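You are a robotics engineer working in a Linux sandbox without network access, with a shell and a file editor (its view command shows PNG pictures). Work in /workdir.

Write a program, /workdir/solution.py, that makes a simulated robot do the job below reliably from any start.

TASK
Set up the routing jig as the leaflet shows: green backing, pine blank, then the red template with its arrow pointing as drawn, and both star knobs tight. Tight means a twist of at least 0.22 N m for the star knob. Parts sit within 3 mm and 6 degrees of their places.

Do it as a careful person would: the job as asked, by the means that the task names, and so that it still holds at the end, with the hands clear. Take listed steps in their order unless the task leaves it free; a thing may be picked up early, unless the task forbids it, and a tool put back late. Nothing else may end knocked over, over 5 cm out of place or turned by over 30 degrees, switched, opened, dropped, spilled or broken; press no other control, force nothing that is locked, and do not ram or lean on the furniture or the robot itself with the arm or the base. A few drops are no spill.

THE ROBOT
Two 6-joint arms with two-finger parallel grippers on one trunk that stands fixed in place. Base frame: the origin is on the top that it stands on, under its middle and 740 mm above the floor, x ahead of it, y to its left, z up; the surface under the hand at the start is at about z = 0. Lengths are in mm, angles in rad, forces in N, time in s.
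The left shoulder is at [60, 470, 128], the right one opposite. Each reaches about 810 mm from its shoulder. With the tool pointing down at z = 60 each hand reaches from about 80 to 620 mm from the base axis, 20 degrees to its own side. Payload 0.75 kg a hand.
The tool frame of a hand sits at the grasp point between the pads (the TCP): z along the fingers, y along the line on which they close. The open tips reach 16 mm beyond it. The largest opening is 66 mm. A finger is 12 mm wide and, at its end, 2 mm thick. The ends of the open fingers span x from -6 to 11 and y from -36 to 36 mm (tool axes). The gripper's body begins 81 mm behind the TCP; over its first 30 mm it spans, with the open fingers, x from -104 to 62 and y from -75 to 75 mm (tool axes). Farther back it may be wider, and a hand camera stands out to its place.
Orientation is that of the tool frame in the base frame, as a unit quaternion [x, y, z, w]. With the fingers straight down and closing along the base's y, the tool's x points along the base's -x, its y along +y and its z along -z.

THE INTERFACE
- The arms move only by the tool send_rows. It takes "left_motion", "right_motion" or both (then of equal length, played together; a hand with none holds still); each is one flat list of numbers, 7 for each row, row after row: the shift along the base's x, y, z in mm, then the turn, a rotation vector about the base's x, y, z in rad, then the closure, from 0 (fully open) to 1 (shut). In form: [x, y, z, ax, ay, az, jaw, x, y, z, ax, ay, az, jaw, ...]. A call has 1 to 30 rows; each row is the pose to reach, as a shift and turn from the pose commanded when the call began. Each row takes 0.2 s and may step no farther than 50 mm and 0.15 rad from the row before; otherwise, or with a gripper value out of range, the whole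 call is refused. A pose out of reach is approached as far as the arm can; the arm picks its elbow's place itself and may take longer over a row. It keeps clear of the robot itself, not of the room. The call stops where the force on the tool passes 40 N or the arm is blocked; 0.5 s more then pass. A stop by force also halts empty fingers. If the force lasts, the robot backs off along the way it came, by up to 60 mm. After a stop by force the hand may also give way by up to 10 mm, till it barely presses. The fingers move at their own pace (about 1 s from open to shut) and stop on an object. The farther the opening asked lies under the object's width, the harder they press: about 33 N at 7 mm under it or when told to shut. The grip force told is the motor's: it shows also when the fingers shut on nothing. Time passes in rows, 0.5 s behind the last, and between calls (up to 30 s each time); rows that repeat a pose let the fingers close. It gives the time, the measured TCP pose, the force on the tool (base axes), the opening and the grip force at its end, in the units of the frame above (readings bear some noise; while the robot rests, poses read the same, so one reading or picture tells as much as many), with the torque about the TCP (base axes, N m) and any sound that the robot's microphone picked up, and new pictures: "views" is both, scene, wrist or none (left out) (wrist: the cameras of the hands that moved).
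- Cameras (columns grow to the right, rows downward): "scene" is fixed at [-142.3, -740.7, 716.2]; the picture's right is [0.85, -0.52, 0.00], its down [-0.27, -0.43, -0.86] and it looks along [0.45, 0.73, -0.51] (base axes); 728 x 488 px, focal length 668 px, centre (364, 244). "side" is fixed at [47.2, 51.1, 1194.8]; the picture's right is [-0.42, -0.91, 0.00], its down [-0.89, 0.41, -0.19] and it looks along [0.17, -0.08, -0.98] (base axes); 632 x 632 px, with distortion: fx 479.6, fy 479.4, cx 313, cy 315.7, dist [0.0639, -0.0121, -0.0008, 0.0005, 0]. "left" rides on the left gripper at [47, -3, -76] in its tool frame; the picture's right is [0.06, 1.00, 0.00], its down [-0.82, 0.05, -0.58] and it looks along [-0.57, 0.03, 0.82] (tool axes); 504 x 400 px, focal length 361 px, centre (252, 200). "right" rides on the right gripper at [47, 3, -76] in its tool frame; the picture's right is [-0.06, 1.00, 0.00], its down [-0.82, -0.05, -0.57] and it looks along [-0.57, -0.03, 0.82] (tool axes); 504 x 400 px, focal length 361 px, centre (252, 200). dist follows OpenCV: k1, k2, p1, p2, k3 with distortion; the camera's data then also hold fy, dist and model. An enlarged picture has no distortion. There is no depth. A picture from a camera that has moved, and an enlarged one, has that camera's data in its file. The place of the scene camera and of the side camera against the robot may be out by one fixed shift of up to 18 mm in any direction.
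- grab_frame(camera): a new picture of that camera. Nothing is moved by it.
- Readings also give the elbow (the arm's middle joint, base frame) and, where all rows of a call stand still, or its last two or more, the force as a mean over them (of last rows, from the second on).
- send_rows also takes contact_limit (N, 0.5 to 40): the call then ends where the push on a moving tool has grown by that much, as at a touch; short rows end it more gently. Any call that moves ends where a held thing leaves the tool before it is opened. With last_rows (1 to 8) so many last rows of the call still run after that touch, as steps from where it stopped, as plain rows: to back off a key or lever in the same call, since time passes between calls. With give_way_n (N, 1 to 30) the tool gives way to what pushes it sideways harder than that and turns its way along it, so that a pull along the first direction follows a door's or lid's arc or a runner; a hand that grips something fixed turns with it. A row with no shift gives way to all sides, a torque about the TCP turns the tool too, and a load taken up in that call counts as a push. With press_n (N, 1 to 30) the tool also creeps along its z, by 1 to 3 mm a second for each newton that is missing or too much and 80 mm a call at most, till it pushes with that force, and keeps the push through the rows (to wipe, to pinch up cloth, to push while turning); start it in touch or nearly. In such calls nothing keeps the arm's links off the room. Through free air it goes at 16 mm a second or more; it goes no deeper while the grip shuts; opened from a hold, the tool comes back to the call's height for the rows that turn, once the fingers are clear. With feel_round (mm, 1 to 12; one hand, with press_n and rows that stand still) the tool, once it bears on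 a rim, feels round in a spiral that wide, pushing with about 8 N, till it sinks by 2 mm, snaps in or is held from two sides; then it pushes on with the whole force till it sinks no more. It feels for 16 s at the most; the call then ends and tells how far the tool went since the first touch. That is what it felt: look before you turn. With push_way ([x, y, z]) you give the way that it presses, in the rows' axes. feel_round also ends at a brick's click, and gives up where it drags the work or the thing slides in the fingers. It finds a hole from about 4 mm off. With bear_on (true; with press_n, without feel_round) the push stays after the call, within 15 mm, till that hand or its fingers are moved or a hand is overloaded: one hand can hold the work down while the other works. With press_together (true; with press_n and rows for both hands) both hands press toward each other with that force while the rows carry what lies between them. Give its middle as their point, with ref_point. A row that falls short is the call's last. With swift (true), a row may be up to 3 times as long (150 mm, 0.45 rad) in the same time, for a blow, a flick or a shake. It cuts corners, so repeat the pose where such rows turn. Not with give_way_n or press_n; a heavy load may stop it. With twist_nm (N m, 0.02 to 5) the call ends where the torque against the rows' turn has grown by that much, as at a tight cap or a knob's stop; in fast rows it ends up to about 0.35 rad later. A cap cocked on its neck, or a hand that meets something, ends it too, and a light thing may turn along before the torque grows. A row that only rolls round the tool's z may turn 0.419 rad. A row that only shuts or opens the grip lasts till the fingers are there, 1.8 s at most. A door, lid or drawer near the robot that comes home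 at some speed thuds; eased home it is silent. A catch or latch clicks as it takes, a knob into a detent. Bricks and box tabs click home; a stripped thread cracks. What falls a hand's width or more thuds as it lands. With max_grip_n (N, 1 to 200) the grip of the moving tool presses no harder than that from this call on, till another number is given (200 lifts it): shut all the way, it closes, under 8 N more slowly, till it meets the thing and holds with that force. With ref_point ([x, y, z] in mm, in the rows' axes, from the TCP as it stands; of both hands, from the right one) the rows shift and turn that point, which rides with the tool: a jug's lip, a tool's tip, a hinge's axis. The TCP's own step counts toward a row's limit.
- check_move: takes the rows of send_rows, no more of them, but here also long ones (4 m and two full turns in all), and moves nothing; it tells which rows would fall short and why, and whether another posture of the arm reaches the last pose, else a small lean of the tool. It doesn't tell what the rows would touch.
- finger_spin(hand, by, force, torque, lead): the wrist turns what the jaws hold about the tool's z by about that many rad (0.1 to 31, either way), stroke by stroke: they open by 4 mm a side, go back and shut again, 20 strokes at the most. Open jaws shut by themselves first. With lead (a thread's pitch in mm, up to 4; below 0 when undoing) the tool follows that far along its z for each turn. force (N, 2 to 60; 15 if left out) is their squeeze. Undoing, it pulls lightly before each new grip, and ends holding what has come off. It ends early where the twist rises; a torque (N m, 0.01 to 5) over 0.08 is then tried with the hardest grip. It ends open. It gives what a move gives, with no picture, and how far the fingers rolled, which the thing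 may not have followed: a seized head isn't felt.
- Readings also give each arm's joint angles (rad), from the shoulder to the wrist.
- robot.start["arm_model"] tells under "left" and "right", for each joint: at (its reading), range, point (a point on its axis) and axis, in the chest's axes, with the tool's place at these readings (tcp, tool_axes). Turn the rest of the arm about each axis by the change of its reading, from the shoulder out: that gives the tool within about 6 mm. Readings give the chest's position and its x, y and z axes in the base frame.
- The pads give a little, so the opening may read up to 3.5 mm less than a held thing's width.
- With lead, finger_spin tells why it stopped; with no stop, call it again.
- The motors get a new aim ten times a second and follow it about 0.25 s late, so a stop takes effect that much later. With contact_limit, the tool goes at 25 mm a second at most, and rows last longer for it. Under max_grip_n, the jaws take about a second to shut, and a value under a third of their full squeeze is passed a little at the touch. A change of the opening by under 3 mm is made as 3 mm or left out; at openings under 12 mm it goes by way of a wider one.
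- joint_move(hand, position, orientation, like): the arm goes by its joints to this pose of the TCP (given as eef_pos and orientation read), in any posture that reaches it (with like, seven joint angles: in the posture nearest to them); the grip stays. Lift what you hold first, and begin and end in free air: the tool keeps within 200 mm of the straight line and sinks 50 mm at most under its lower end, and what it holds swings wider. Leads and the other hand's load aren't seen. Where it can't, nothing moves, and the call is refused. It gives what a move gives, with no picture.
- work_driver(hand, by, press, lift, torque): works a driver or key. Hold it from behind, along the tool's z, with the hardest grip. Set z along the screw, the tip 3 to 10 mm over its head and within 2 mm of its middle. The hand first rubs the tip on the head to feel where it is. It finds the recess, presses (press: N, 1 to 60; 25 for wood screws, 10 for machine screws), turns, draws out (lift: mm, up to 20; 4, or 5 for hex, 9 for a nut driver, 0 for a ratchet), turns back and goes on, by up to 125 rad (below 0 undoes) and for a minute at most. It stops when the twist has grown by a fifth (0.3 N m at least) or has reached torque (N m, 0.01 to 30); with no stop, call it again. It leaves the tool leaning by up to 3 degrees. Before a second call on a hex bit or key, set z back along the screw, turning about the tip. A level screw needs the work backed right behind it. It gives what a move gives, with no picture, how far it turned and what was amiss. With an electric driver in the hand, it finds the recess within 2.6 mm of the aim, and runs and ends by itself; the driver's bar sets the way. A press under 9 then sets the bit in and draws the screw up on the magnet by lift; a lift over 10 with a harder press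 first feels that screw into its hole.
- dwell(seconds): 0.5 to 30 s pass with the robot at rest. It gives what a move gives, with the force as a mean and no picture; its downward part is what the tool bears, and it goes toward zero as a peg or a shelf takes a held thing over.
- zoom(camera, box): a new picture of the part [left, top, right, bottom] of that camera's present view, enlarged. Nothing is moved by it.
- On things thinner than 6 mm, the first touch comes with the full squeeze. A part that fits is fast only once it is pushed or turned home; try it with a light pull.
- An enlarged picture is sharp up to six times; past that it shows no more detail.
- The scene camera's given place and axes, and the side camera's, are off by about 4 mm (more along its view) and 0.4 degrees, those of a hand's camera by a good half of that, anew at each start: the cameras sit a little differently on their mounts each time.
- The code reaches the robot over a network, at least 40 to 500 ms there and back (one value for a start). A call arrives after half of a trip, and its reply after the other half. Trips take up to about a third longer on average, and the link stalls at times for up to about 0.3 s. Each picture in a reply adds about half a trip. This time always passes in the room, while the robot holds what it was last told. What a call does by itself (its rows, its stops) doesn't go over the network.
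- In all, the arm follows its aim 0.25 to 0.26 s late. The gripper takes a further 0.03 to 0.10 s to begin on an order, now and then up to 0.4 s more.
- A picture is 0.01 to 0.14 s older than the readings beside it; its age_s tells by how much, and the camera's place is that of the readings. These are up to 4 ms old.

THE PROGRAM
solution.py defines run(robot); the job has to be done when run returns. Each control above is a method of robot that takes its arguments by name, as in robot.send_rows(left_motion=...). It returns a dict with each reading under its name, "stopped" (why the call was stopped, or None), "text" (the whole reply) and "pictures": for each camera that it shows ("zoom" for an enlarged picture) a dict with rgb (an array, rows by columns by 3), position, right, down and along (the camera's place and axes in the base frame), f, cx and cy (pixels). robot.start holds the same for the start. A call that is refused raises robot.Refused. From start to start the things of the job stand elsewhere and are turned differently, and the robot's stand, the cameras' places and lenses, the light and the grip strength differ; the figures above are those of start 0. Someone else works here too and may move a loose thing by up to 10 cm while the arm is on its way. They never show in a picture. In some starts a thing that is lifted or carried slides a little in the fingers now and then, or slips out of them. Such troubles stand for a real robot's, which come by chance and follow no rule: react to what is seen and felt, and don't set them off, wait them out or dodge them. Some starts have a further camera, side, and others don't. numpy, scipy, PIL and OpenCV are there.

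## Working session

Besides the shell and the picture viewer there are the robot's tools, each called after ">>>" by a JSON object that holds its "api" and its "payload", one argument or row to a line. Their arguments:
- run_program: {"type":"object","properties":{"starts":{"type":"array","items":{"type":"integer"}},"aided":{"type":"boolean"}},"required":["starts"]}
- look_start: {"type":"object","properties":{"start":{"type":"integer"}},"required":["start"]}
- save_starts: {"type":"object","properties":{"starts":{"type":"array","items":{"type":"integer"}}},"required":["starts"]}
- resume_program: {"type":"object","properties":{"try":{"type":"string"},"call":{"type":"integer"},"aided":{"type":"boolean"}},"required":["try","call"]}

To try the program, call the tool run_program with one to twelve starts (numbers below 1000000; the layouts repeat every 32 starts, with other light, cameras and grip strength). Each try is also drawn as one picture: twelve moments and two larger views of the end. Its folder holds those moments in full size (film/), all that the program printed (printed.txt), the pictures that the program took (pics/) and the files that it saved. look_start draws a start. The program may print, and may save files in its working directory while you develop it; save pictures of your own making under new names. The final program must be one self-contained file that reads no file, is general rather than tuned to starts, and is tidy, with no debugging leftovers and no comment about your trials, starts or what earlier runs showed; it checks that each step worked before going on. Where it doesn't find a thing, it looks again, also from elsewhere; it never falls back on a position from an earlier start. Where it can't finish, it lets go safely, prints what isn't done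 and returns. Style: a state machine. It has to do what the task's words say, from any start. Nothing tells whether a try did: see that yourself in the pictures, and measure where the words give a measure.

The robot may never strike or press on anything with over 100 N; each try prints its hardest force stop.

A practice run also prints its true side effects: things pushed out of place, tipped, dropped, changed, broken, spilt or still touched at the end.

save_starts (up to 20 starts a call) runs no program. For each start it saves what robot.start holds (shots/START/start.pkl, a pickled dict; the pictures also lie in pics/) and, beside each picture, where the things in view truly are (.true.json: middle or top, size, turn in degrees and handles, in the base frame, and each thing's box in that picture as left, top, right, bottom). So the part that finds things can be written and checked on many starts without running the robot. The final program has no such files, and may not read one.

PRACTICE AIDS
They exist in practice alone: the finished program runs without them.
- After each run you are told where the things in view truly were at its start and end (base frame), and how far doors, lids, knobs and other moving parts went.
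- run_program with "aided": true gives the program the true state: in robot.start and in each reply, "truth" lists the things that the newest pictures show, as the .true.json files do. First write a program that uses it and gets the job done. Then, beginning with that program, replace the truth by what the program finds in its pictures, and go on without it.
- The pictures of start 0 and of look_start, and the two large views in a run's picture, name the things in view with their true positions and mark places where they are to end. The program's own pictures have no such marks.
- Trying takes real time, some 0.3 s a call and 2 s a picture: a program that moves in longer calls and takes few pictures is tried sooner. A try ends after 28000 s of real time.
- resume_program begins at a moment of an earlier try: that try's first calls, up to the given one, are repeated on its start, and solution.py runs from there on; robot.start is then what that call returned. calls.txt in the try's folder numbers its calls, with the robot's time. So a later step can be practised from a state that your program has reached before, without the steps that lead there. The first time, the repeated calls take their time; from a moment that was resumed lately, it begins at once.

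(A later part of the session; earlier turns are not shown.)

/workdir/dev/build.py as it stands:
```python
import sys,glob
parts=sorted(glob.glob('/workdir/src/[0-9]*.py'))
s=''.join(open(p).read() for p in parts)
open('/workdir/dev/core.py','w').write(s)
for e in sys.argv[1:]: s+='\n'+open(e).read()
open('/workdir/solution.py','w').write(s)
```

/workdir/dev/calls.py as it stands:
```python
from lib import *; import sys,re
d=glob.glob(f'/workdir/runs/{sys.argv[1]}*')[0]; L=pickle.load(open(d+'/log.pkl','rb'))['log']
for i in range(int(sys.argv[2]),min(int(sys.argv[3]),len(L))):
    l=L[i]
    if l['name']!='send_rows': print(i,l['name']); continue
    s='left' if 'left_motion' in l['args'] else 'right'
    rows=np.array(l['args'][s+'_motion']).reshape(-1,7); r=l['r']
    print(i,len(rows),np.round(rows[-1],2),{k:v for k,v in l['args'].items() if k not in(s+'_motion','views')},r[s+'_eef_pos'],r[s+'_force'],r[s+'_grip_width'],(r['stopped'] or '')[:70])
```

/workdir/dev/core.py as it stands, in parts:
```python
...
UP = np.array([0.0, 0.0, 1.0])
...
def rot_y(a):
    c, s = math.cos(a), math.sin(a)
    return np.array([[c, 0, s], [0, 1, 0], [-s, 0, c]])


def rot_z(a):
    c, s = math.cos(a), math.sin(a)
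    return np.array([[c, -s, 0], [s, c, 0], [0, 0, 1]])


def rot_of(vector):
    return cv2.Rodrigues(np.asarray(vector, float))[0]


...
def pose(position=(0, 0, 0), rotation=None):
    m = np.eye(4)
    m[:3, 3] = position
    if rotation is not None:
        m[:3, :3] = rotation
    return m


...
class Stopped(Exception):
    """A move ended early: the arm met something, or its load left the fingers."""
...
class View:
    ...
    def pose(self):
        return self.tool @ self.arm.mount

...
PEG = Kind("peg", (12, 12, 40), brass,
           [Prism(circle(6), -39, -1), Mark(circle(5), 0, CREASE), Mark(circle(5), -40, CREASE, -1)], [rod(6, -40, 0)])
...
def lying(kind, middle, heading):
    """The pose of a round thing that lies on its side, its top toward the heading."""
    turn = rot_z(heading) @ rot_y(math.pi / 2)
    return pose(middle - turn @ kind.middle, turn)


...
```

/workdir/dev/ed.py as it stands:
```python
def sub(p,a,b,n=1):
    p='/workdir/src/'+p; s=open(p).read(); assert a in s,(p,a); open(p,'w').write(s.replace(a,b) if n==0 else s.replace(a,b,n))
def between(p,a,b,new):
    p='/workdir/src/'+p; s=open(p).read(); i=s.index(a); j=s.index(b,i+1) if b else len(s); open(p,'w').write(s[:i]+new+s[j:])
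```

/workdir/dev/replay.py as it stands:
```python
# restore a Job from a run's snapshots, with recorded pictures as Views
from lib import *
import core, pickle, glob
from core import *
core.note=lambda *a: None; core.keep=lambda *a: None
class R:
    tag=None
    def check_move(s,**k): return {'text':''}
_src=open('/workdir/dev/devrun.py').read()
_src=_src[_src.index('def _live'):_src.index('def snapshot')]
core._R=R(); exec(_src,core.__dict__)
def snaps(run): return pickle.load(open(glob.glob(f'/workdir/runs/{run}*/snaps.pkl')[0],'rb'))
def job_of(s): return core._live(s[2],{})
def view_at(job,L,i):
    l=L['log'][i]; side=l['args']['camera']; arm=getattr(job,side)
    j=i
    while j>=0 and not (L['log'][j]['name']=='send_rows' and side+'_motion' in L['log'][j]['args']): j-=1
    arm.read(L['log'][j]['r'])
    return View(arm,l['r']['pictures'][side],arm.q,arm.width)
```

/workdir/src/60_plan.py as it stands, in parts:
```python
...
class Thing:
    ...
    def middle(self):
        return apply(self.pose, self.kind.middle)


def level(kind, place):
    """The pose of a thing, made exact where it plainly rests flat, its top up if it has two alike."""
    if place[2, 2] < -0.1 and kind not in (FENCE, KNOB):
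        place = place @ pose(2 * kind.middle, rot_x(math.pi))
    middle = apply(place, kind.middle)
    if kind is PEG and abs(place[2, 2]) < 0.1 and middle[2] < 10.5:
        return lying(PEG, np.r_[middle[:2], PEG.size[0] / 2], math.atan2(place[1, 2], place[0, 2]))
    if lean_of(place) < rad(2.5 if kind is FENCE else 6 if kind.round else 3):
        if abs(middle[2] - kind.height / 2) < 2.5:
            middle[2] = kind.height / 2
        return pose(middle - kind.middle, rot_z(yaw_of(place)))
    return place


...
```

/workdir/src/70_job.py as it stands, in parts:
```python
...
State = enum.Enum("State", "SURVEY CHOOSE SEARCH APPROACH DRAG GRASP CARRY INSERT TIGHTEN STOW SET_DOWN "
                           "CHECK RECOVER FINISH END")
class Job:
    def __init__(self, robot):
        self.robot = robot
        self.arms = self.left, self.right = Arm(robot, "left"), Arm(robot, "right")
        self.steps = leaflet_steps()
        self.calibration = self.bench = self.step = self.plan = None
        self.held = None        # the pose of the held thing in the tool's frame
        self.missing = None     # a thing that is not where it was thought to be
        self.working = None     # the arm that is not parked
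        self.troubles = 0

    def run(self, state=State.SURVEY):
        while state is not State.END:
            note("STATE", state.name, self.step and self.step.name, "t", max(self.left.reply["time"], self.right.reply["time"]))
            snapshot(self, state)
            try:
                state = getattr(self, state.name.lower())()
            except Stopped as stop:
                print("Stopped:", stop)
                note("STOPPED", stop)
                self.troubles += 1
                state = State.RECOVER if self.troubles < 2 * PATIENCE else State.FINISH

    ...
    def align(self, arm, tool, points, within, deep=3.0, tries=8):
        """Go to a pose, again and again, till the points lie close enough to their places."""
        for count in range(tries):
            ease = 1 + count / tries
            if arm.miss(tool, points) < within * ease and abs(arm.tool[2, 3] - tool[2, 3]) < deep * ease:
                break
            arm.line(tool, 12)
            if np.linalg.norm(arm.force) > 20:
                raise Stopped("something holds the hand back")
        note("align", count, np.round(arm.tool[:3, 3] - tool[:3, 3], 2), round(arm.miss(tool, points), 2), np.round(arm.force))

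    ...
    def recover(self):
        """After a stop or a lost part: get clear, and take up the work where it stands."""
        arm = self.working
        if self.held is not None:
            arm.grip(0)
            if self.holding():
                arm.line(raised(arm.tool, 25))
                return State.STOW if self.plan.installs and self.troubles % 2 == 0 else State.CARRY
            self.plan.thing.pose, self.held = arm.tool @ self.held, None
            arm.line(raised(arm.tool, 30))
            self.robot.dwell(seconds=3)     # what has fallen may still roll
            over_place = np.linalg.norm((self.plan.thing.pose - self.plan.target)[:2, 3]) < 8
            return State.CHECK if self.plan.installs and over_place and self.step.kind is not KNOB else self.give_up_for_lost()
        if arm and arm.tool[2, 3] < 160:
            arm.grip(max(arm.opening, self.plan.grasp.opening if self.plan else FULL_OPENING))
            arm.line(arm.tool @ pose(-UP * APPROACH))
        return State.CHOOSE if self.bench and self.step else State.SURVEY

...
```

>>> {"api": "resume_program", "payload": {
  "try": "027_start85",
  "call": 217
}}

```text
start 85: the program ran to its end; ended at 897 s after 259 calls; force stops 0; side effects: none; picture: runs/028_start85/film.png
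truly, at the start (base frame, mm): aluminum fence middle [173.0, 188.0, 18.0], turned -6.0 degrees; fiberboard backing middle [296.0, 508.0, 6.0], turned -130.0 degrees; pine blank middle [395.0, -154.0, 10.0], turned 1.0 degrees; arrow template middle [364.0, 374.0, 16.0], turned -6.0 degrees; stop peg middle [112.0, 79.0, 20.0], turned 22.0 degrees; spacer collar middle [113.0, 261.0, 5.0], turned -110.0 degrees; stop peg middle [488.0, -64.0, 20.0], turned -127.0 degrees; spacer collar middle [462.0, 134.0, 5.0], turned -66.0 degrees; star knob middle [438.0, 237.0, 12.0], turned 69.0 degrees; star knob middle [202.0, 86.0, 12.0], turned 149.0 degrees; cracked pane middle [358.0, -233.0, 67.0], turned 0.0 degrees; peg holder middle [348.0, -10.0, 10.0], turned -90.0 degrees; pane stand middle [358.0, -230.0, 15.0], turned 0.0 degrees; template rest middle [364.0, 374.0, 6.0], turned -6.0 degrees; routing jig leaflet middle [592.0, 195.0, 133.0], turned -90.0 degrees; thumb nut middle [282.0, -359.0, 149.0], turned -90.0 degrees
truly, at the end (base frame, mm): aluminum fence middle [377.0, 195.0, 25.0], turned -90.0 degrees; fiberboard backing middle [337.0, 195.0, 24.0], turned -90.0 degrees; pine blank middle [337.0, 194.0, 39.0], turned -90.0 degrees; arrow template middle [338.0, 195.0, 53.0], turned -90.0 degrees; stop peg middle [303.0, 240.0, 24.0], turned -64.0 degrees; spacer collar middle [338.0, 116.0, 62.0], turned -95.0 degrees; stop peg middle [303.0, 150.0, 24.0], turned 131.0 degrees; spacer collar middle [337.0, 275.0, 62.0], turned 52.0 degrees; star knob middle [338.0, 116.0, 79.0], turned -39.0 degrees; star knob middle [338.0, 275.0, 79.0], turned -46.0 degrees; thumb nut middle [282.0, -359.0, 149.0], turned -90.0 degrees; lantern roof middle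 [328.0, -405.0, 165.0], turned -90.0 degrees; thumb nut middle [374.0, -451.0, 149.0], turned -90.0 degrees; amber pane middle [282.0, -405.0, 78.0], turned -90.0 degrees; amber pane middle [328.0, -359.0, 78.0], turned -180.0 degrees; lantern frame middle [328.0, -405.0, 76.0], turned -90.0 degrees
Stopped: the fingers did not shut on the blank
The jig is set up.
```

```bash
cd /workdir; sed -n '1,/APPROACH template/p' runs/028_start85/out.txt | grep -v "^align\|call" | cut -c1-150; echo "027_start86 119" > dev/resume.txt
```

```text
STATE SEARCH blank t 387.0
stock blank [(array([245.5,  21.6,  21.8]), 4)] [(0.68, 39)]
STATE CHOOSE blank t 400.0
plan left 3.9 True [246.  22.  31.] [17.7  0.   7.8] [338. 195.  49.]
STATE APPROACH blank t 400.0
near [ 1.34 -1.17 -4.04 -0.83 -0.49 -0.03] s0.79 n0.57
STATE GRASP blank t 407.2
shut 19.0 [-0.96  0.59  0.68  0.1  -0.04 -0.02]
STOPPED the fingers did not shut on the blank
STATE RECOVER blank t 418.4
STATE CHOOSE blank t 422.0
plan left 4.66 True [247.  23.  27.] [36.3  0.   7.8] [338. 195.  49.]
STATE APPROACH blank t 422.0
near [ 0.88  4.88 -1.58 -0.02 -0.18  1.18] s0.18 n0.49
STATE SEARCH blank t 429.6
stock blank [(array([245.6,  19.7,  30.2]), 90)] [(0.95, 69)]
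STATE CHOOSE blank t 438.5
plan left 16.82 False [255.  19.  30.] [ -5.2 -27.3  -9.5] [415. 462.  75.]
STATE APPROACH blank t 438.5
near [ 0.71  0.02 -0.32 -0.11 -0.01  0.64] s1.00 n0.61
STATE GRASP blank t 445.4
shut 18.2 [-0.89 -0.23 -0.06  0.06  0.06  0.1 ]
held [ 0.29  0.26  0.19 -0.01 -0.47 -0.1 ] s0.98 n0.44 m12.9 w 18.2
held [ 0.14  0.29  0.7  -0.04 -0.54 -0.06] s0.98 n0.44 m13.2 w 18.2
held [-0.64  0.32  1.55 -0.13 -0.48  0.01] s0.98 n0.44 m13.3 w 18.2
STATE CARRY blank t 454.5
STATE SET_DOWN blank t 464.4
held [ 0.1  -0.03  0.05  0.07 -0.17  0.08] s0.98 n0.44 m12.7 w 18.2
held [ 0.29 -0.03  0.22  0.05 -0.24  0.09] s0.94 n0.44 m12.5 w 18.2
held [ 0.37 -0.02  0.21  0.09 -0.27  0.07] s0.94 n0.44 m12.7 w 18.2
set [ 0.33 -0.99 -1.69] [ 2.  0. -1.]
STATE CHOOSE blank t 471.0
plan left 11.48 False [415. 461.  73.] [9.8 0.  3.8] [450. 510.  19.]
STATE APPROACH blank t 471.0
route -8.5 3
near [ 1.33 -0.17 -0.5  -1.33 -0.5  -0.36] s0.93 n0.68
STATE GRASP blank t 483.9
shut 55.5 [-0.7   0.72  0.47 -0.02 -0.13  0.1 ]
held [-0.07  0.26 -0.04  0.14  0.78 -0.55] s1.00 n0.38 m13.0 w 55.5
held [ 0.13  0.32 -0.18  0.43  0.88 -0.3 ] s1.00 n0.38 m13.7 w 55.5
held [ 0.28  0.39 -0.14  0.71  0.9  -0.06] s1.00 n0.38 m13.6 w 55.5
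STATE CARRY blank t 492.6
route -6.8 2
STATE SET_DOWN blank t 501.7
held [ 0.02 -0.04 -0.01  0.11 -0.06 -0.1 ] s1.00 n0.38 m13.2 w 55.5
held [ 0.1  -0.03 -0.09  0.16 -0.14 -0.07] s1.00 n0.38 m13.1 w 55.5
held [ 0.13 -0.01 -0.09  0.24 -0.15 -0.  ] s1.00 n0.38 m13.1 w 55.5
set [ 0.27  0.64 -0.61] [ 1. -1.  4.]
STATE CHOOSE blank t 508.5
plan left 1.85 True [450. 511.  19.] [3.3 0.  6.5] [338. 195.  49.]
STATE APPROACH blank t 508.5
route -9.9 2
near [-0.92 -0.19 -0.2   0.08  0.28 -0.2 ] s1.00 n0.64
STATE GRASP blank t 512.9
shut 55.1 [ 0.46  0.68 -1.   -0.06 -0.13  0.44]
held [-0.22  0.12  0.06  0.05  0.06 -0.27] s0.95 n0.60 m18.9 w 55.1
held [-0.67  0.13  0.43  0.05  0.12 -0.3 ] s0.95 n0.59 m18.9 w 55.1
held [-0.73  0.13  0.51  0.07  0.11 -0.29] s0.95 n0.59 m18.9 w 55.1
STATE CARRY blank t 521.4
STATE INSERT blank t 527.2
held [-0.02  0.05  0.01  0.   -0.06 -0.09] s0.74 n0.59 m10.3 w 55.1
held [-0.37  0.04  0.46  0.01 -0.11 -0.11] s0.75 n0.59 m10.6 w 55.1
held [-0.46  0.04  0.56  0.   -0.12 -0.12] s0.77 n0.59 m10.6 w 55.1
down 8 [-0.44 -0.23  8.49] [-1.  1. -1.]
down 4 [-0.53 -0.43  4.2 ] [-1.  0. -1.]
held [ 0.08 -0.39 -0.15 -0.01 -0.51 -0.67] s0.52 n0.59 m1.7 w 55.1
held [-0.57  0.04 -0.32  0.13 -3.08  0.1 ] s0.92 n0.59 m14.6 w 55.1
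held [-0.62  0.03 -0.28  0.12 -3.07  0.1 ] s0.92 n0.59 m14.7 w 55.1
reached [ 1.41 -0.49  4.4   0.03 -3.09 -0.09] [-1.  0. -1.]
STATE CHECK blank t 543.1
placed blank [-0.18  0.03  1.52] 0.2 deg s0.85 n0.64
STATE CHOOSE blank t 544.3
plan left 1.06 True [364. 373.  19.] [3.3 0.  8.8] [339. 195.  57.]
STATE APPROACH template t 544.3
```

>>> {"api": "resume_program", "payload": {
  "try": "027_start86",
  "call": 119
}}

```text
start 86: the program ran to its end; ended at 434 s after 82 calls; force stops 15, the hardest at 52 N; side effects: none; picture: runs/029_start86/film.png
truly, at the start (base frame, mm): aluminum fence middle [173.0, -63.0, 18.0], turned 82.0 degrees; fiberboard backing middle [285.0, 481.0, 6.0], turned -24.0 degrees; pine blank middle [362.0, -139.0, 10.0], turned 12.0 degrees; arrow template middle [323.0, 380.0, 16.0], turned 0.0 degrees; stop peg middle [451.0, 222.0, 20.0], turned 78.0 degrees; spacer collar middle [195.0, 120.0, 5.0], turned 61.0 degrees; stop peg middle [439.0, 161.0, 20.0], turned -28.0 degrees; spacer collar middle [227.0, 197.0, 5.0], turned -47.0 degrees; star knob middle [205.0, 267.0, 12.0], turned -74.0 degrees; star knob middle [182.0, 57.0, 12.0], turned -83.0 degrees; peg holder middle [348.0, -10.0, 10.0], turned -90.0 degrees; cracked pane middle [358.0, -233.0, 67.0], turned 0.0 degrees; template rest middle [323.0, 380.0, 6.0], turned 0.0 degrees; pane stand middle [358.0, -230.0, 15.0], turned 0.0 degrees; routing jig leaflet middle [598.0, 240.0, 133.0], turned -90.0 degrees; amber pane middle [328.0, -359.0, 78.0], turned -180.0 degrees
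truly, at the end (base frame, mm): aluminum fence middle [376.0, 195.0, 25.0], turned 90.0 degrees; fiberboard backing middle [285.0, 481.0, 6.0], turned -24.0 degrees; pine blank middle [362.0, -139.0, 10.0], turned 12.0 degrees; arrow template middle [323.0, 380.0, 16.0], turned 0.0 degrees; stop peg middle [492.0, 255.0, 6.0], turned -168.0 degrees; spacer collar middle [195.0, 120.0, 5.0], turned 61.0 degrees; stop peg middle [303.0, 240.0, 24.0], turned -73.0 degrees; spacer collar middle [227.0, 197.0, 5.0], turned -47.0 degrees; star knob middle [205.0, 267.0, 12.0], turned -74.0 degrees; star knob middle [182.0, 57.0, 12.0], turned -83.0 degrees; thumb nut middle [282.0, -359.0, 149.0], turned -90.0 degrees; lantern roof middle [328.0, -405.0, 165.0], turned -90.0 degrees; thumb nut middle [374.0, -451.0, 149.0], turned -90.0 degrees; amber pane middle [282.0, -405.0, 78.0], turned -90.0 degrees; amber pane middle [328.0, -359.0, 78.0], turned -180.0 degrees; lantern frame middle [328.0, -405.0, 76.0], turned -90.0 degrees
is now the measured one
Stopped: stopped in row 10 (left hand): the force on the tool passed its limit at 52 N (the readings are from after the stop); the commanded pose is now the measured one
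Stopped: stopped in row 10 (left hand): the force on the tool passed its limit at 40 N (the readings are from after the stop); the commanded pose is now the measured one
Stopped: stopped in row 10 (left hand): the force on the tool passed its limit at 46 N (the readings are from after the stop); the commanded pose is now the measured one
Stopped: stopped in row 10 (left hand): the force on the tool passed its limit at 47 N (the readings are from after the stop); the commanded pose is now the measured one
Stopped: stopped in row 10 (left hand): the force on the tool passed its limit at 44 N (the readings are from after the stop); the commanded pose is now the measured one
Stopped: stopped in row 10 (left hand): the force on the tool passed its limit at 46 N (the readings are from after the stop); the commanded pose is now the measured one
Stopped: stopped in row 10 (left hand): the force on the tool passed its limit at 46 N (the readings are from after the stop); the commanded pose is now the measured one
Stopped: stopped in row 10 (left hand): the force on the tool passed its limit at 44 N (the readings are from after the stop); the commanded pose is now the measured one
Stopped: stopped in row 10 (left hand): the force on the tool passed its limit at 45 N (the readings are from after the stop); the commanded pose is now the measured one
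Stopped: stopped in row 10 (left hand): the force on the tool passed its limit at 44 N (the readings are from after the stop); the commanded pose is now the measured one
Stopped: stopped in row 10 (left hand): the force on the tool passed its limit at 45 N (the readings are from after the stop); the commanded pose is now the measured one
Stopped: stopped in row 10 (left hand): the force on the tool passed its limit at 45 N (the readings are from after the stop); the commanded pose is now the measured one
Stopped: stopped in row 10 (left hand): the force on the tool passed its limit at 40 N (the readings are from after the stop); the commanded pose is now the measured one
Stopped: stopped in row 10 (left hand): the force on the tool passed its limit at 47 N (the readings are from after the stop); the commanded pose is now the measured one
Not done: right peg, backing, blank, template, left collar, right collar, left knob, right knob
```

```bash
cd /workdir; head -60 runs/029_start86/out.txt | cut -c1-170; python3 dev/calls.py 029_start86 0 16 | cut -c1-220
```

```text
STATE SEARCH right peg t 222.3
   call 119
stock peg [(array([491.9, 252.4,   6. ]), 90)] [(0.91, 41)]
STATE CHOOSE right peg t 235.8
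   call 123
plan left 25.27 False [496. 233.   6.] [ 14.    6.8 -20. ] [467. 520.   6.]
STATE APPROACH right peg t 235.8
   call 123
near [ 0.5  -0.57 -1.08  0.1  -0.15 -0.01] s0.88 n1.00
STATE GRASP right peg t 246.8
   call 126
STOPPED stopped in row 10 (left hand): the force on the tool passed its limit at 46 N (the readings are from after the stop); the commanded pose is now the measured one
STATE RECOVER right peg t 249.8
   call 127
STATE CHOOSE right peg t 253.1
   call 129
plan left 25.41 False [496. 234.   6.] [ 14.    6.8 -20. ] [467. 520.   6.]
STATE APPROACH right peg t 253.1
   call 129
near [ 0.2  -0.03  0.12  0.06 -0.15  0.  ] s0.92 n1.00
STATE GRASP right peg t 258.6
   call 131
STOPPED stopped in row 10 (left hand): the force on the tool passed its limit at 52 N (the readings are from after the stop); the commanded pose is now the measured one
STATE RECOVER right peg t 261.6
   call 132
STATE CHOOSE right peg t 264.9
   call 134
plan left 25.43 False [496. 234.   6.] [ 14.    6.8 -20. ] [467. 520.   6.]
STATE APPROACH right peg t 264.9
   call 134
near [ 0.33 -0.11  0.01  0.   -0.18 -0.01] s0.91 n1.00
STATE GRASP right peg t 271.6
   call 136
STOPPED stopped in row 10 (left hand): the force on the tool passed its limit at 40 N (the readings are from after the stop); the commanded pose is now the measured one
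STATE RECOVER right peg t 274.5
   call 137
STATE CHOOSE right peg t 277.8
   call 139
plan left 25.47 False [497. 234.   6.] [ 14.    6.8 -20. ] [467. 520.   6.]
STATE APPROACH right peg t 277.8
   call 139
near [ 0.21  0.01 -0.01 -0.07 -0.14  0.  ] s0.92 n1.00
STATE GRASP right peg t 283.8
   call 141
STOPPED stopped in row 10 (left hand): the force on the tool passed its limit at 46 N (the readings are from after the stop); the commanded pose is now the measured one
STATE RECOVER right peg t 286.8
   call 142
STATE CHOOSE right peg t 290.1
   call 144
plan left 25.47 False [497. 234.   6.] [ 14.    6.8 -20. ] [467. 520.   6.]
STATE APPROACH right peg t 290.1
   call 144
route -0.3 2
near [ 0.43 -0.05 -0.21  0.07 -0.22 -0.01] s0.94 n1.00
STATE GRASP right peg t 296.8
   call 146
STOPPED stopped in row 10 (left hand): the force on the tool passed its limit at 47 N (the readings are from after the stop); the commanded pose is now the measured one
STATE RECOVER right peg t 299.8
   call 147
STATE CHOOSE right peg t 303.2
0 10 [-14.46 -14.58  66.86   0.47   0.07  -0.66   0.  ] {} [380.0, 168.7, 231.4] [-2.7, 2.7, -2.0] 66.0 
1 grab_frame
2 29 [  7.48 -62.71 -20.51  -0.34  -0.68   3.05   0.  ] {} [387.2, 103.5, 201.0] [0.6, -1.3, -0.8] 66.0 
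3 grab_frame
4 30 [  89.31  125.93 -127.07   -0.14   -0.05    2.55    0.  ] {} [475.8, 230.3, 90.2] [0.1, -0.3, 1.5] 66.0 
5 7 [ 11.88  19.62 -12.49   0.02   0.01  -0.62   0.  ] {} [486.5, 252.0, 68.9] [1.3, 0.0, 0.1] 66.0 
6 grab_frame
7 26 [  2.31 -12.35 -92.15   0.51  -3.08  -0.05   0.2 ] {} [485.5, 236.9, 57.2] [1.5, 0.3, 1.6] 53.1 stopped in row 10 (left hand): the force on the tool passed its limit 
8 3 [ 0.48 -0.49  4.66 -0.01 -0.01  0.    0.2 ] {} [485.4, 236.6, 57.0] [1.1, -0.6, -1.4] 53.1 
9 6 [-39.29  -9.52  32.41  -0.01  -0.01  -0.     0.2 ] {} [446.4, 226.3, 91.0] [1.0, -0.5, -1.7] 53.1 
10 19 [ 40.54  27.18 -15.08  -0.12   0.97   0.04   0.  ] {} [486.2, 252.8, 77.8] [-1.6, 0.7, -0.1] 66.0 
11 grab_frame
12 26 [  3.77 -14.91 -98.28   0.52  -3.07  -0.05   0.2 ] {} [486.0, 230.7, 67.8] [1.0, 0.0, 4.2] 53.1 stopped in row 10 (left hand): the force on the tool passed its limit 
13 3 [ 0.4  -0.42  4.7  -0.01 -0.01  0.    0.2 ] {} [485.8, 231.3, 66.5] [0.2, -0.1, -0.5] 53.1 
14 6 [-40.91  -9.44  29.3   -0.01  -0.01   0.     0.2 ] {} [446.2, 224.0, 98.8] [-0.2, 0.7, -1.2] 53.1 
15 22 [ 41.82  29.01 -19.86  -0.14   1.04   0.04   0.  ] {} [486.5, 250.7, 81.4] [-2.4, 1.2, -0.6] 66.0 
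```

View /workdir/runs/029_start86/film.png

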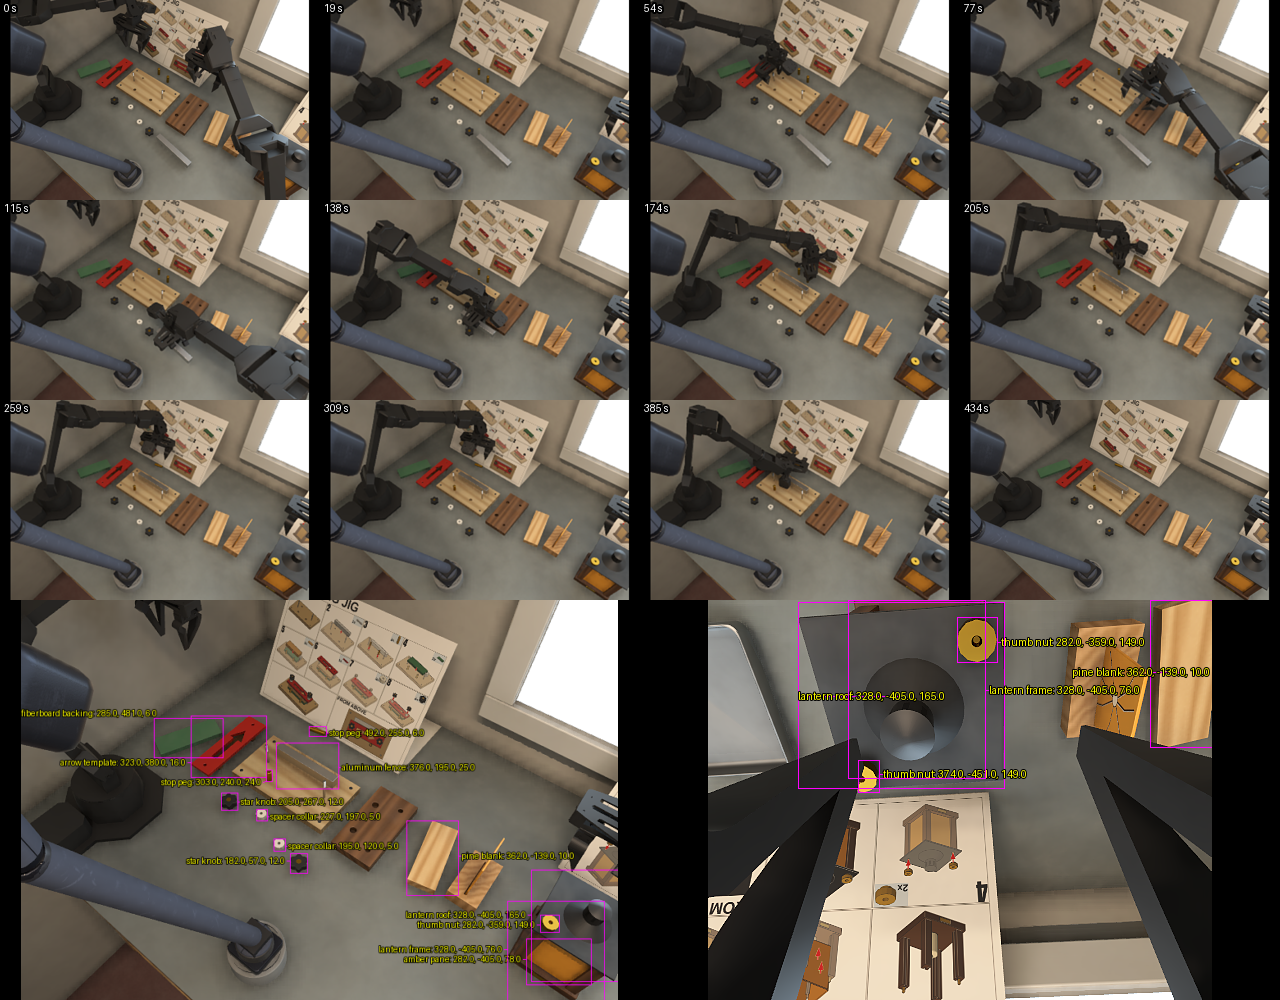

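```bash
cd /workdir; cat src/20_arm.py | sed -n '75,288p'
```

```text
    """One arm. Its methods take and give true poses, not those that the motors read."""

    def __init__(self, robot, side):
        self.robot, self.side = robot, side
        self.chain = Chain(robot.start["arm_model"][side], np.array(robot.start["chest position"]))
        self.offset = np.zeros(6)       # true joint angles less the readings
        self.play = np.array([4.0, 10.0, 8.0, 2.5, 2.0, 6.0]) / 1000
        self.wind = np.zeros(6)         # how far each command leads its joint
        self.caution = 4.0              # the room kept from where the robot's guard steps in
        self.opening = FULL_OPENING
        self.grey = np.zeros(3)         # the bench's colour in this hand's camera
        self.read(robot.start)
        self.mount = inverse(self.tool) @ told_pose(robot.start["pictures"][side])
        self.first_mount = self.mount   # the camera's pose in the tool's frame, before calibration

    def read(self, reply):
        """Take in a reply. The joint angles are coarse and the told axes noisy: blend them."""
        q = np.array(reply[self.side + "_joint angles"])[JOINTS]
        told = pose(reply[self.side + "_eef_pos"],
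                    Rotation.from_quat(reply[self.side + "_orientation"]).as_matrix())
        back, slope = inverse(self.chain.forward(q)), self.chain.slope(q)
        weight = 1 / np.array([0.12, 0.12, 0.12, 0.002, 0.002, 0.002])
        self.q = q + np.linalg.lstsq(np.vstack([slope * weight[:, None], np.eye(6) / 0.0007]),
                                     np.r_[six_of(back @ told) * weight, np.zeros(6)], rcond=None)[0]
        self.reply = reply
        self.width = reply[self.side + "_grip_width"]
        self.force = np.array(reply[self.side + "_force"])
        self.twist = reply[self.side + "_wrist_torque"][2]

    @property
    def tool(self):
        return self.chain.forward(self.q + self.offset)

    def joints_for(self, tool, margin=0.06):
        """The readings at which the tool truly has this pose; None if out of range."""
        q = self.chain.solve(tool)
        if q is None:
            return None
        q = q - self.offset
        low, high = self.chain.limits.T
        awkward = (q[2] - self.chain.crank < 0.25 or q[4] < 0.25 or abs(q[3]) > 1.7
                   or not HEADINGS[0] + margin / 5 < q[0] < HEADINGS[1] - margin / 5)
        return None if awkward or (q < low + margin).any() or (q > high - margin).any() else q

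    @property
    def command(self):
        return self.chain.forward(self.q + self.wind - self.chain.sag(self.q))

    def may_go(self, tool, opening):
        """Whether the robot's guard lets the hand come down to this pose, and a little beyond."""
        ways = [(middle - tool[:3, 3]) * [1, 1, 0] for middle in (self.chain.shoulder, np.zeros(3))]
        close = [way for way, reach in zip(ways, (260, 170)) if np.linalg.norm(way) < reach]
        if not close:
            return True
        goal = self.joints_for(shifted(tool, self.caution * (unit(close[0]) - UP)), 0.0)
        if goal is None:
            return False
        first, rows = self.command, []
        clear = self.joints_for(pose(self.chain.shoulder * [1, 1, 0] + [330, 0, 250], tool_axes(0)), 0.0)
        clear[[0, 5]] = goal[[0, 5]]
        for q in self.swing(self.q, clear, 120.0) + self.swing(clear, goal, 60.0):
            aim = self.chain.forward(q)
            rows += [*(aim - first)[:3, 3], *vector_of(aim[:3, :3] @ first[:3, :3].T), 1 - opening / FULL_OPENING]
        reply = self.robot.check_move(**{self.side + "_motion": [float(v) for v in rows]})
        return "fall short" not in reply["text"]

    def send(self, aims, opening, **options):
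        """Run through commanded poses, and tell what stopped the arm, if anything."""
        first, jaw = self.command, float(np.clip(1 - opening / FULL_OPENING, 0, 1))
        self.opening = opening
        for start in range(0, len(aims), 30):
            rows = [float(value) for aim in aims[start:start + 30]
                    for value in (*(aim - first)[:3, 3], *vector_of(aim[:3, :3] @ first[:3, :3].T), jaw)]
            try:
                self.read(self.robot.send_rows(**{self.side + "_motion": rows, "views": "none", **options}))
            except self.robot.Refused as refusal:
                raise Stopped(refusal)
            if self.reply["stopped"] or "out of reach" in self.reply["text"]:
                self.wind = self.chain.sag(self.q)
                self.caution += 3 * ("robot's body" in self.reply["text"])
                return self.reply["stopped"] or "out of reach"
            first = aims[start:start + 30][-1]
        return None

    def follow(self, path, opening=None, rest=1, relax=True, pressing=False):
        """Run through a list of joint readings, each joint's command leading it by its friction.

        With relax, a last row takes that lead back, so that the joints do not creep on.
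        With pressing, the hand may be held back by what it touches.
        """
        previous, wind, commands = self.q, self.wind, []
        for q in path:
            wind = np.clip(wind + self.play * (q - previous) / 0.0005, -self.play, self.play)
            commands.append(q + wind - self.chain.sag(q))
            previous = q
        commands += commands[-1:] * rest + [commands[-1] - wind] * relax
        aims = [self.command]
        for command in commands:
            last, aim = aims[-1], self.chain.forward(command)
            shift, turn = aim[:3, 3] - last[:3, 3], vector_of(last[:3, :3].T @ aim[:3, :3])
            parts = math.ceil(max(np.linalg.norm(shift) / 48, np.linalg.norm(turn) / 0.145, 1))
            aims += [pose(last[:3, 3] + shift * t, last[:3, :3] @ rot_of(turn * t))
                     for t in np.arange(1, parts + 1) / parts]
        stop = self.send(aims[1:], self.opening if opening is None else opening)
        if stop:
            raise Stopped(stop)
        lead = wind + previous - self.q
        self.wind = (lead if pressing else np.clip(lead, -self.play, self.play)) - wind * relax

    def press(self, aims, force, **options):
        """Run through commanded poses while pressing down. The robot shifts the command
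        by itself to do so; the load on the joints tells afterwards where it has left it."""
        stop = self.send(aims, self.opening, press_n=force, push_way=[0, 0, -1], **options)
        note("press", (stop or "")[30:80], self.reply["text"].split("first touch")[-1][:22].strip(), np.round(self.force))
        if not stop:
            back = self.tool[:3, :3].T
            load = np.r_[back @ self.force / 1000, back @ self.reply[self.side + "_wrist_torque"]]
            self.wind = -SOFTNESS * (load @ self.chain.slope(self.q))

    def feel(self, width, force):
        """Press down, feel round for a hole, and push on till the hand sinks no more."""
        self.press([self.command], force, feel_round=width)

    def wipe(self, shift, force):
        """Press down on what is under the fingertips, and keep pressing along a shift."""
        count = math.ceil(np.linalg.norm(shift) / 5)
        self.press([shifted(self.command, shift * t) for t in np.r_[0, 0, 0, np.arange(1, count + 1) / count, 1]], force)

    def touch_down(self):
        """Sink straight down till the hand or its load bears on something."""
        drops = np.arange(10, self.tool[2, 3] + 10, 10)
        self.send([raised(self.command, -drop) for drop in drops], self.opening, contact_limit=8)

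    def roll(self, angle, opening, step=0.41, **options):
        """Set the fingers, then turn the hand about its own axis. Tell whether a twist ended the turn."""
        count, commanded = int(abs(angle) / step) + 1, self.q + self.wind
        stop = self.send([self.command @ pose(rotation=rot_z(angle * row / count))
                          for row in range(opening == self.opening, count + 1)], opening, **options)
        if stop and "torque" not in stop:
            raise Stopped(stop)
        if not stop:
            self.wind = np.r_[(commanded - self.q)[:5], math.copysign(self.play[5], self.chain.sign * angle)]
        return bool(stop)

    @property
    def roll_left(self):
        """How far the hand can still turn about its own axis, clockwise as seen from the wrist."""
        return self.chain.limits[5, 1] - 0.15 - self.chain.sign * self.q[5]

    def learn_play(self):
        """Rock all joints to and fro to learn how far friction lets each one trail."""
        middle, swing = self.q, np.array([1, -1, -1, 1, 1, 1]) * 0.02
        misses = []
        for way in (1, -1, 1, -1):
            goal = middle + way * swing
            self.follow([self.q + (goal - self.q) * t for t in (1 / 3, 2 / 3, 1)], relax=False)
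            misses.append((goal - self.q) * np.sign(way * swing))
        before = self.play
        self.play = np.clip(before + np.mean(misses[1:], axis=0) / 2, 0.0005, 0.03)
        self.wind = -np.sign(swing) * self.play

    def swing(self, start, goal, step=40.0):
        """The joint readings along a way that swings round the shoulder."""
        chain, ends = self.chain, []
        for q in (start, goal):
            m, back = chain.forward(q), rot_z(-chain.sign * q[0])
            ends.append((back @ (m[:3, 3] - chain.shoulder), back @ m[:3, :3] @ rot_z(-chain.sign * q[5])))
        lean, change = vector_of(ends[0][1].T @ ends[1][1]), goal - start
        length = math.hypot(change[0] * max(ends[0][0][0], ends[1][0][0]), np.linalg.norm(ends[1][0] - ends[0][0]))
        turn = math.hypot(change[0] - change[5], np.linalg.norm(lean))
        count = math.ceil(max(length, turn * 320, 1) / step)
        path = []
        for t in np.arange(1, count + 1) / count:
            q = start + t * change
            heading = rot_z(chain.sign * q[0])
            between = chain.solve(pose(chain.shoulder + heading @ (ends[0][0] * (1 - t) + ends[1][0] * t),
                                       heading @ ends[0][1] @ rot_of(lean * t) @ rot_z(chain.sign * q[5])))
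            if between is not None:
                between[5] = q[5] + wrap(between[5] - q[5])
            path.append(q if between is None else between)
        return path

    def travel(self, stops, opening=None):
        """Go through free air by way of some joint readings."""
        path, start = [], self.q
        for goal in stops:
            path += self.swing(start, goal) + [goal]
            start = goal
        self.follow(path, opening, rest=0)

    def line(self, tool, speed=15.0, **options):
        """Move straight to a pose, by at most speed mm a row."""
        start = self.tool
        shift, turn = tool[:3, 3] - start[:3, 3], vector_of(start[:3, :3].T @ tool[:3, :3])
        count = min(24, math.ceil(max(np.linalg.norm(shift) / speed, np.linalg.norm(turn) / 0.08, 1)))
        path = [self.chain.solve(pose(start[:3, 3] + shift * t, start[:3, :3] @ rot_of(turn * t)))
                for t in np.arange(1, count + 1) / count]
        self.follow([q - self.offset for q in path if q is not None] or [self.q], **options)

    def miss(self, tool, points):
        """How far points that ride with the tool lie sideways from their places at this pose."""
        return np.linalg.norm((apply(self.tool, points) - apply(tool, points))[:, :2], axis=1).max()

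    def grip(self, opening):
        self.follow([self.q], opening, rest=2, relax=False)

    def picture(self):
        return self.robot.grab_frame(camera=self.side)["pictures"][self.side]


def told_pose(picture):
    u, _, vt = np.linalg.svd(np.array([picture[k] for k in ("right", "down", "along")]).T)
    return pose(picture["position"], u @ vt)
```

```bash
cd /workdir; cat > tmp/e1.py <<'E'
from ed import *
sub('60_plan.py','''        return lying(PEG, np.r_[middle[:2], PEG.size[0] / 2], math.atan2(place[1, 2], place[0, 2]))
''','''        turn = rot_of(np.cross(UP, place[:3, 2]) * place[2, 2]) @ place[:3, :3]
        return pose(np.r_[middle[:2], PEG.size[0] / 2] - turn @ kind.middle, turn)
''')
sub('70_job.py','''                self.troubles += 1
                state = State.RECOVER''','''                self.bumped = "force" in str(stop) or "block" in str(stop)
                self.troubles += 5 if self.bumped else 1
                state = State.RECOVER''')
sub('70_job.py','''        self.troubles = 0
''','''        self.bumped = False     # whether the last stop came from running into something
        self.troubles = 0
''')
sub('70_job.py','raise Stopped("something holds the hand back")','raise Stopped("something blocks the hand")')
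sub('70_job.py','''        return State.CHOOSE if self.bench and self.step else State.SURVEY''','''        if not (self.bench and self.step):
            return State.SURVEY
        return State.SEARCH if self.bumped else State.CHOOSE''')
E
PYTHONPATH=dev python3 tmp/e1.py; python3 dev/build.py dev/logger.py dev/devrun.py; cd dev; python3 - <<'E'
from replay import *
p=lying(PEG,np.array([1.,2,7]),0.7)@pose(rotation=rot_y(0.06)@rot_z(3.0)); print(p,level(PEG,p))
E
```

```text
[[-0.05  0.64  0.76 16.3 ]
 [ 0.15 -0.75  0.64 14.88]
 [ 0.99  0.14 -0.06  7.  ]
 [ 0.    0.    0.    1.  ]] [[-0.09  0.64  0.76 16.32]
 [ 0.11 -0.76  0.64 14.91]
 [ 0.99  0.14 -0.    6.  ]
 [ 0.    0.    0.    1.  ]]
```

>>> {"api": "resume_program", "payload": {
  "try": "027_start86",
  "call": 119
}}

```text
start 86: the program ran to its end; ended at 842 s after 301 calls; force stops 0; side effects: none; picture: runs/030_start86/film.png
truly, at the start (base frame, mm): aluminum fence middle [173.0, -63.0, 18.0], turned 82.0 degrees; fiberboard backing middle [285.0, 481.0, 6.0], turned -24.0 degrees; pine blank middle [362.0, -139.0, 10.0], turned 12.0 degrees; arrow template middle [323.0, 380.0, 16.0], turned 0.0 degrees; stop peg middle [451.0, 222.0, 20.0], turned 78.0 degrees; spacer collar middle [195.0, 120.0, 5.0], turned 61.0 degrees; stop peg middle [439.0, 161.0, 20.0], turned -28.0 degrees; spacer collar middle [227.0, 197.0, 5.0], turned -47.0 degrees; star knob middle [205.0, 267.0, 12.0], turned -74.0 degrees; star knob middle [182.0, 57.0, 12.0], turned -83.0 degrees; peg holder middle [348.0, -10.0, 10.0], turned -90.0 degrees; cracked pane middle [358.0, -233.0, 67.0], turned 0.0 degrees; template rest middle [323.0, 380.0, 6.0], turned 0.0 degrees; pane stand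 middle [358.0, -230.0, 15.0], turned 0.0 degrees; routing jig leaflet middle [598.0, 240.0, 133.0], turned -90.0 degrees; amber pane middle [328.0, -359.0, 78.0], turned -180.0 degrees
truly, at the end (base frame, mm): aluminum fence middle [377.0, 195.0, 25.0], turned 90.0 degrees; fiberboard backing middle [337.0, 195.0, 24.0], turned -90.0 degrees; pine blank middle [337.0, 195.0, 39.0], turned -90.0 degrees; arrow template middle [337.0, 195.0, 53.0], turned -90.0 degrees; stop peg middle [303.0, 150.0, 24.0], turned 165.0 degrees; spacer collar middle [338.0, 116.0, 62.0], turned 77.0 degrees; stop peg middle [303.0, 240.0, 24.0], turned -74.0 degrees; spacer collar middle [337.0, 274.0, 62.0], turned -8.0 degrees; star knob middle [338.0, 116.0, 79.0], turned 81.0 degrees; star knob middle [338.0, 275.0, 79.0], turned 86.0 degrees; thumb nut middle [282.0, -359.0, 149.0], turned -90.0 degrees; lantern roof middle [328.0, -405.0, 165.0], turned -90.0 degrees; thumb nut middle [374.0, -451.0, 149.0], turned -90.0 degrees; amber pane middle [282.0, -405.0, 78.0], turned -90.0 degrees; amber pane middle [328.0, -359.0, 78.0], turned -180.0 degrees; lantern frame middle [328.0, -405.0, 76.0], turned -90.0 degrees
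Stopped: stopped in row 1 (left hand): the held thing left the tool; the commanded pose is now the measured one
The jig is set up.
```

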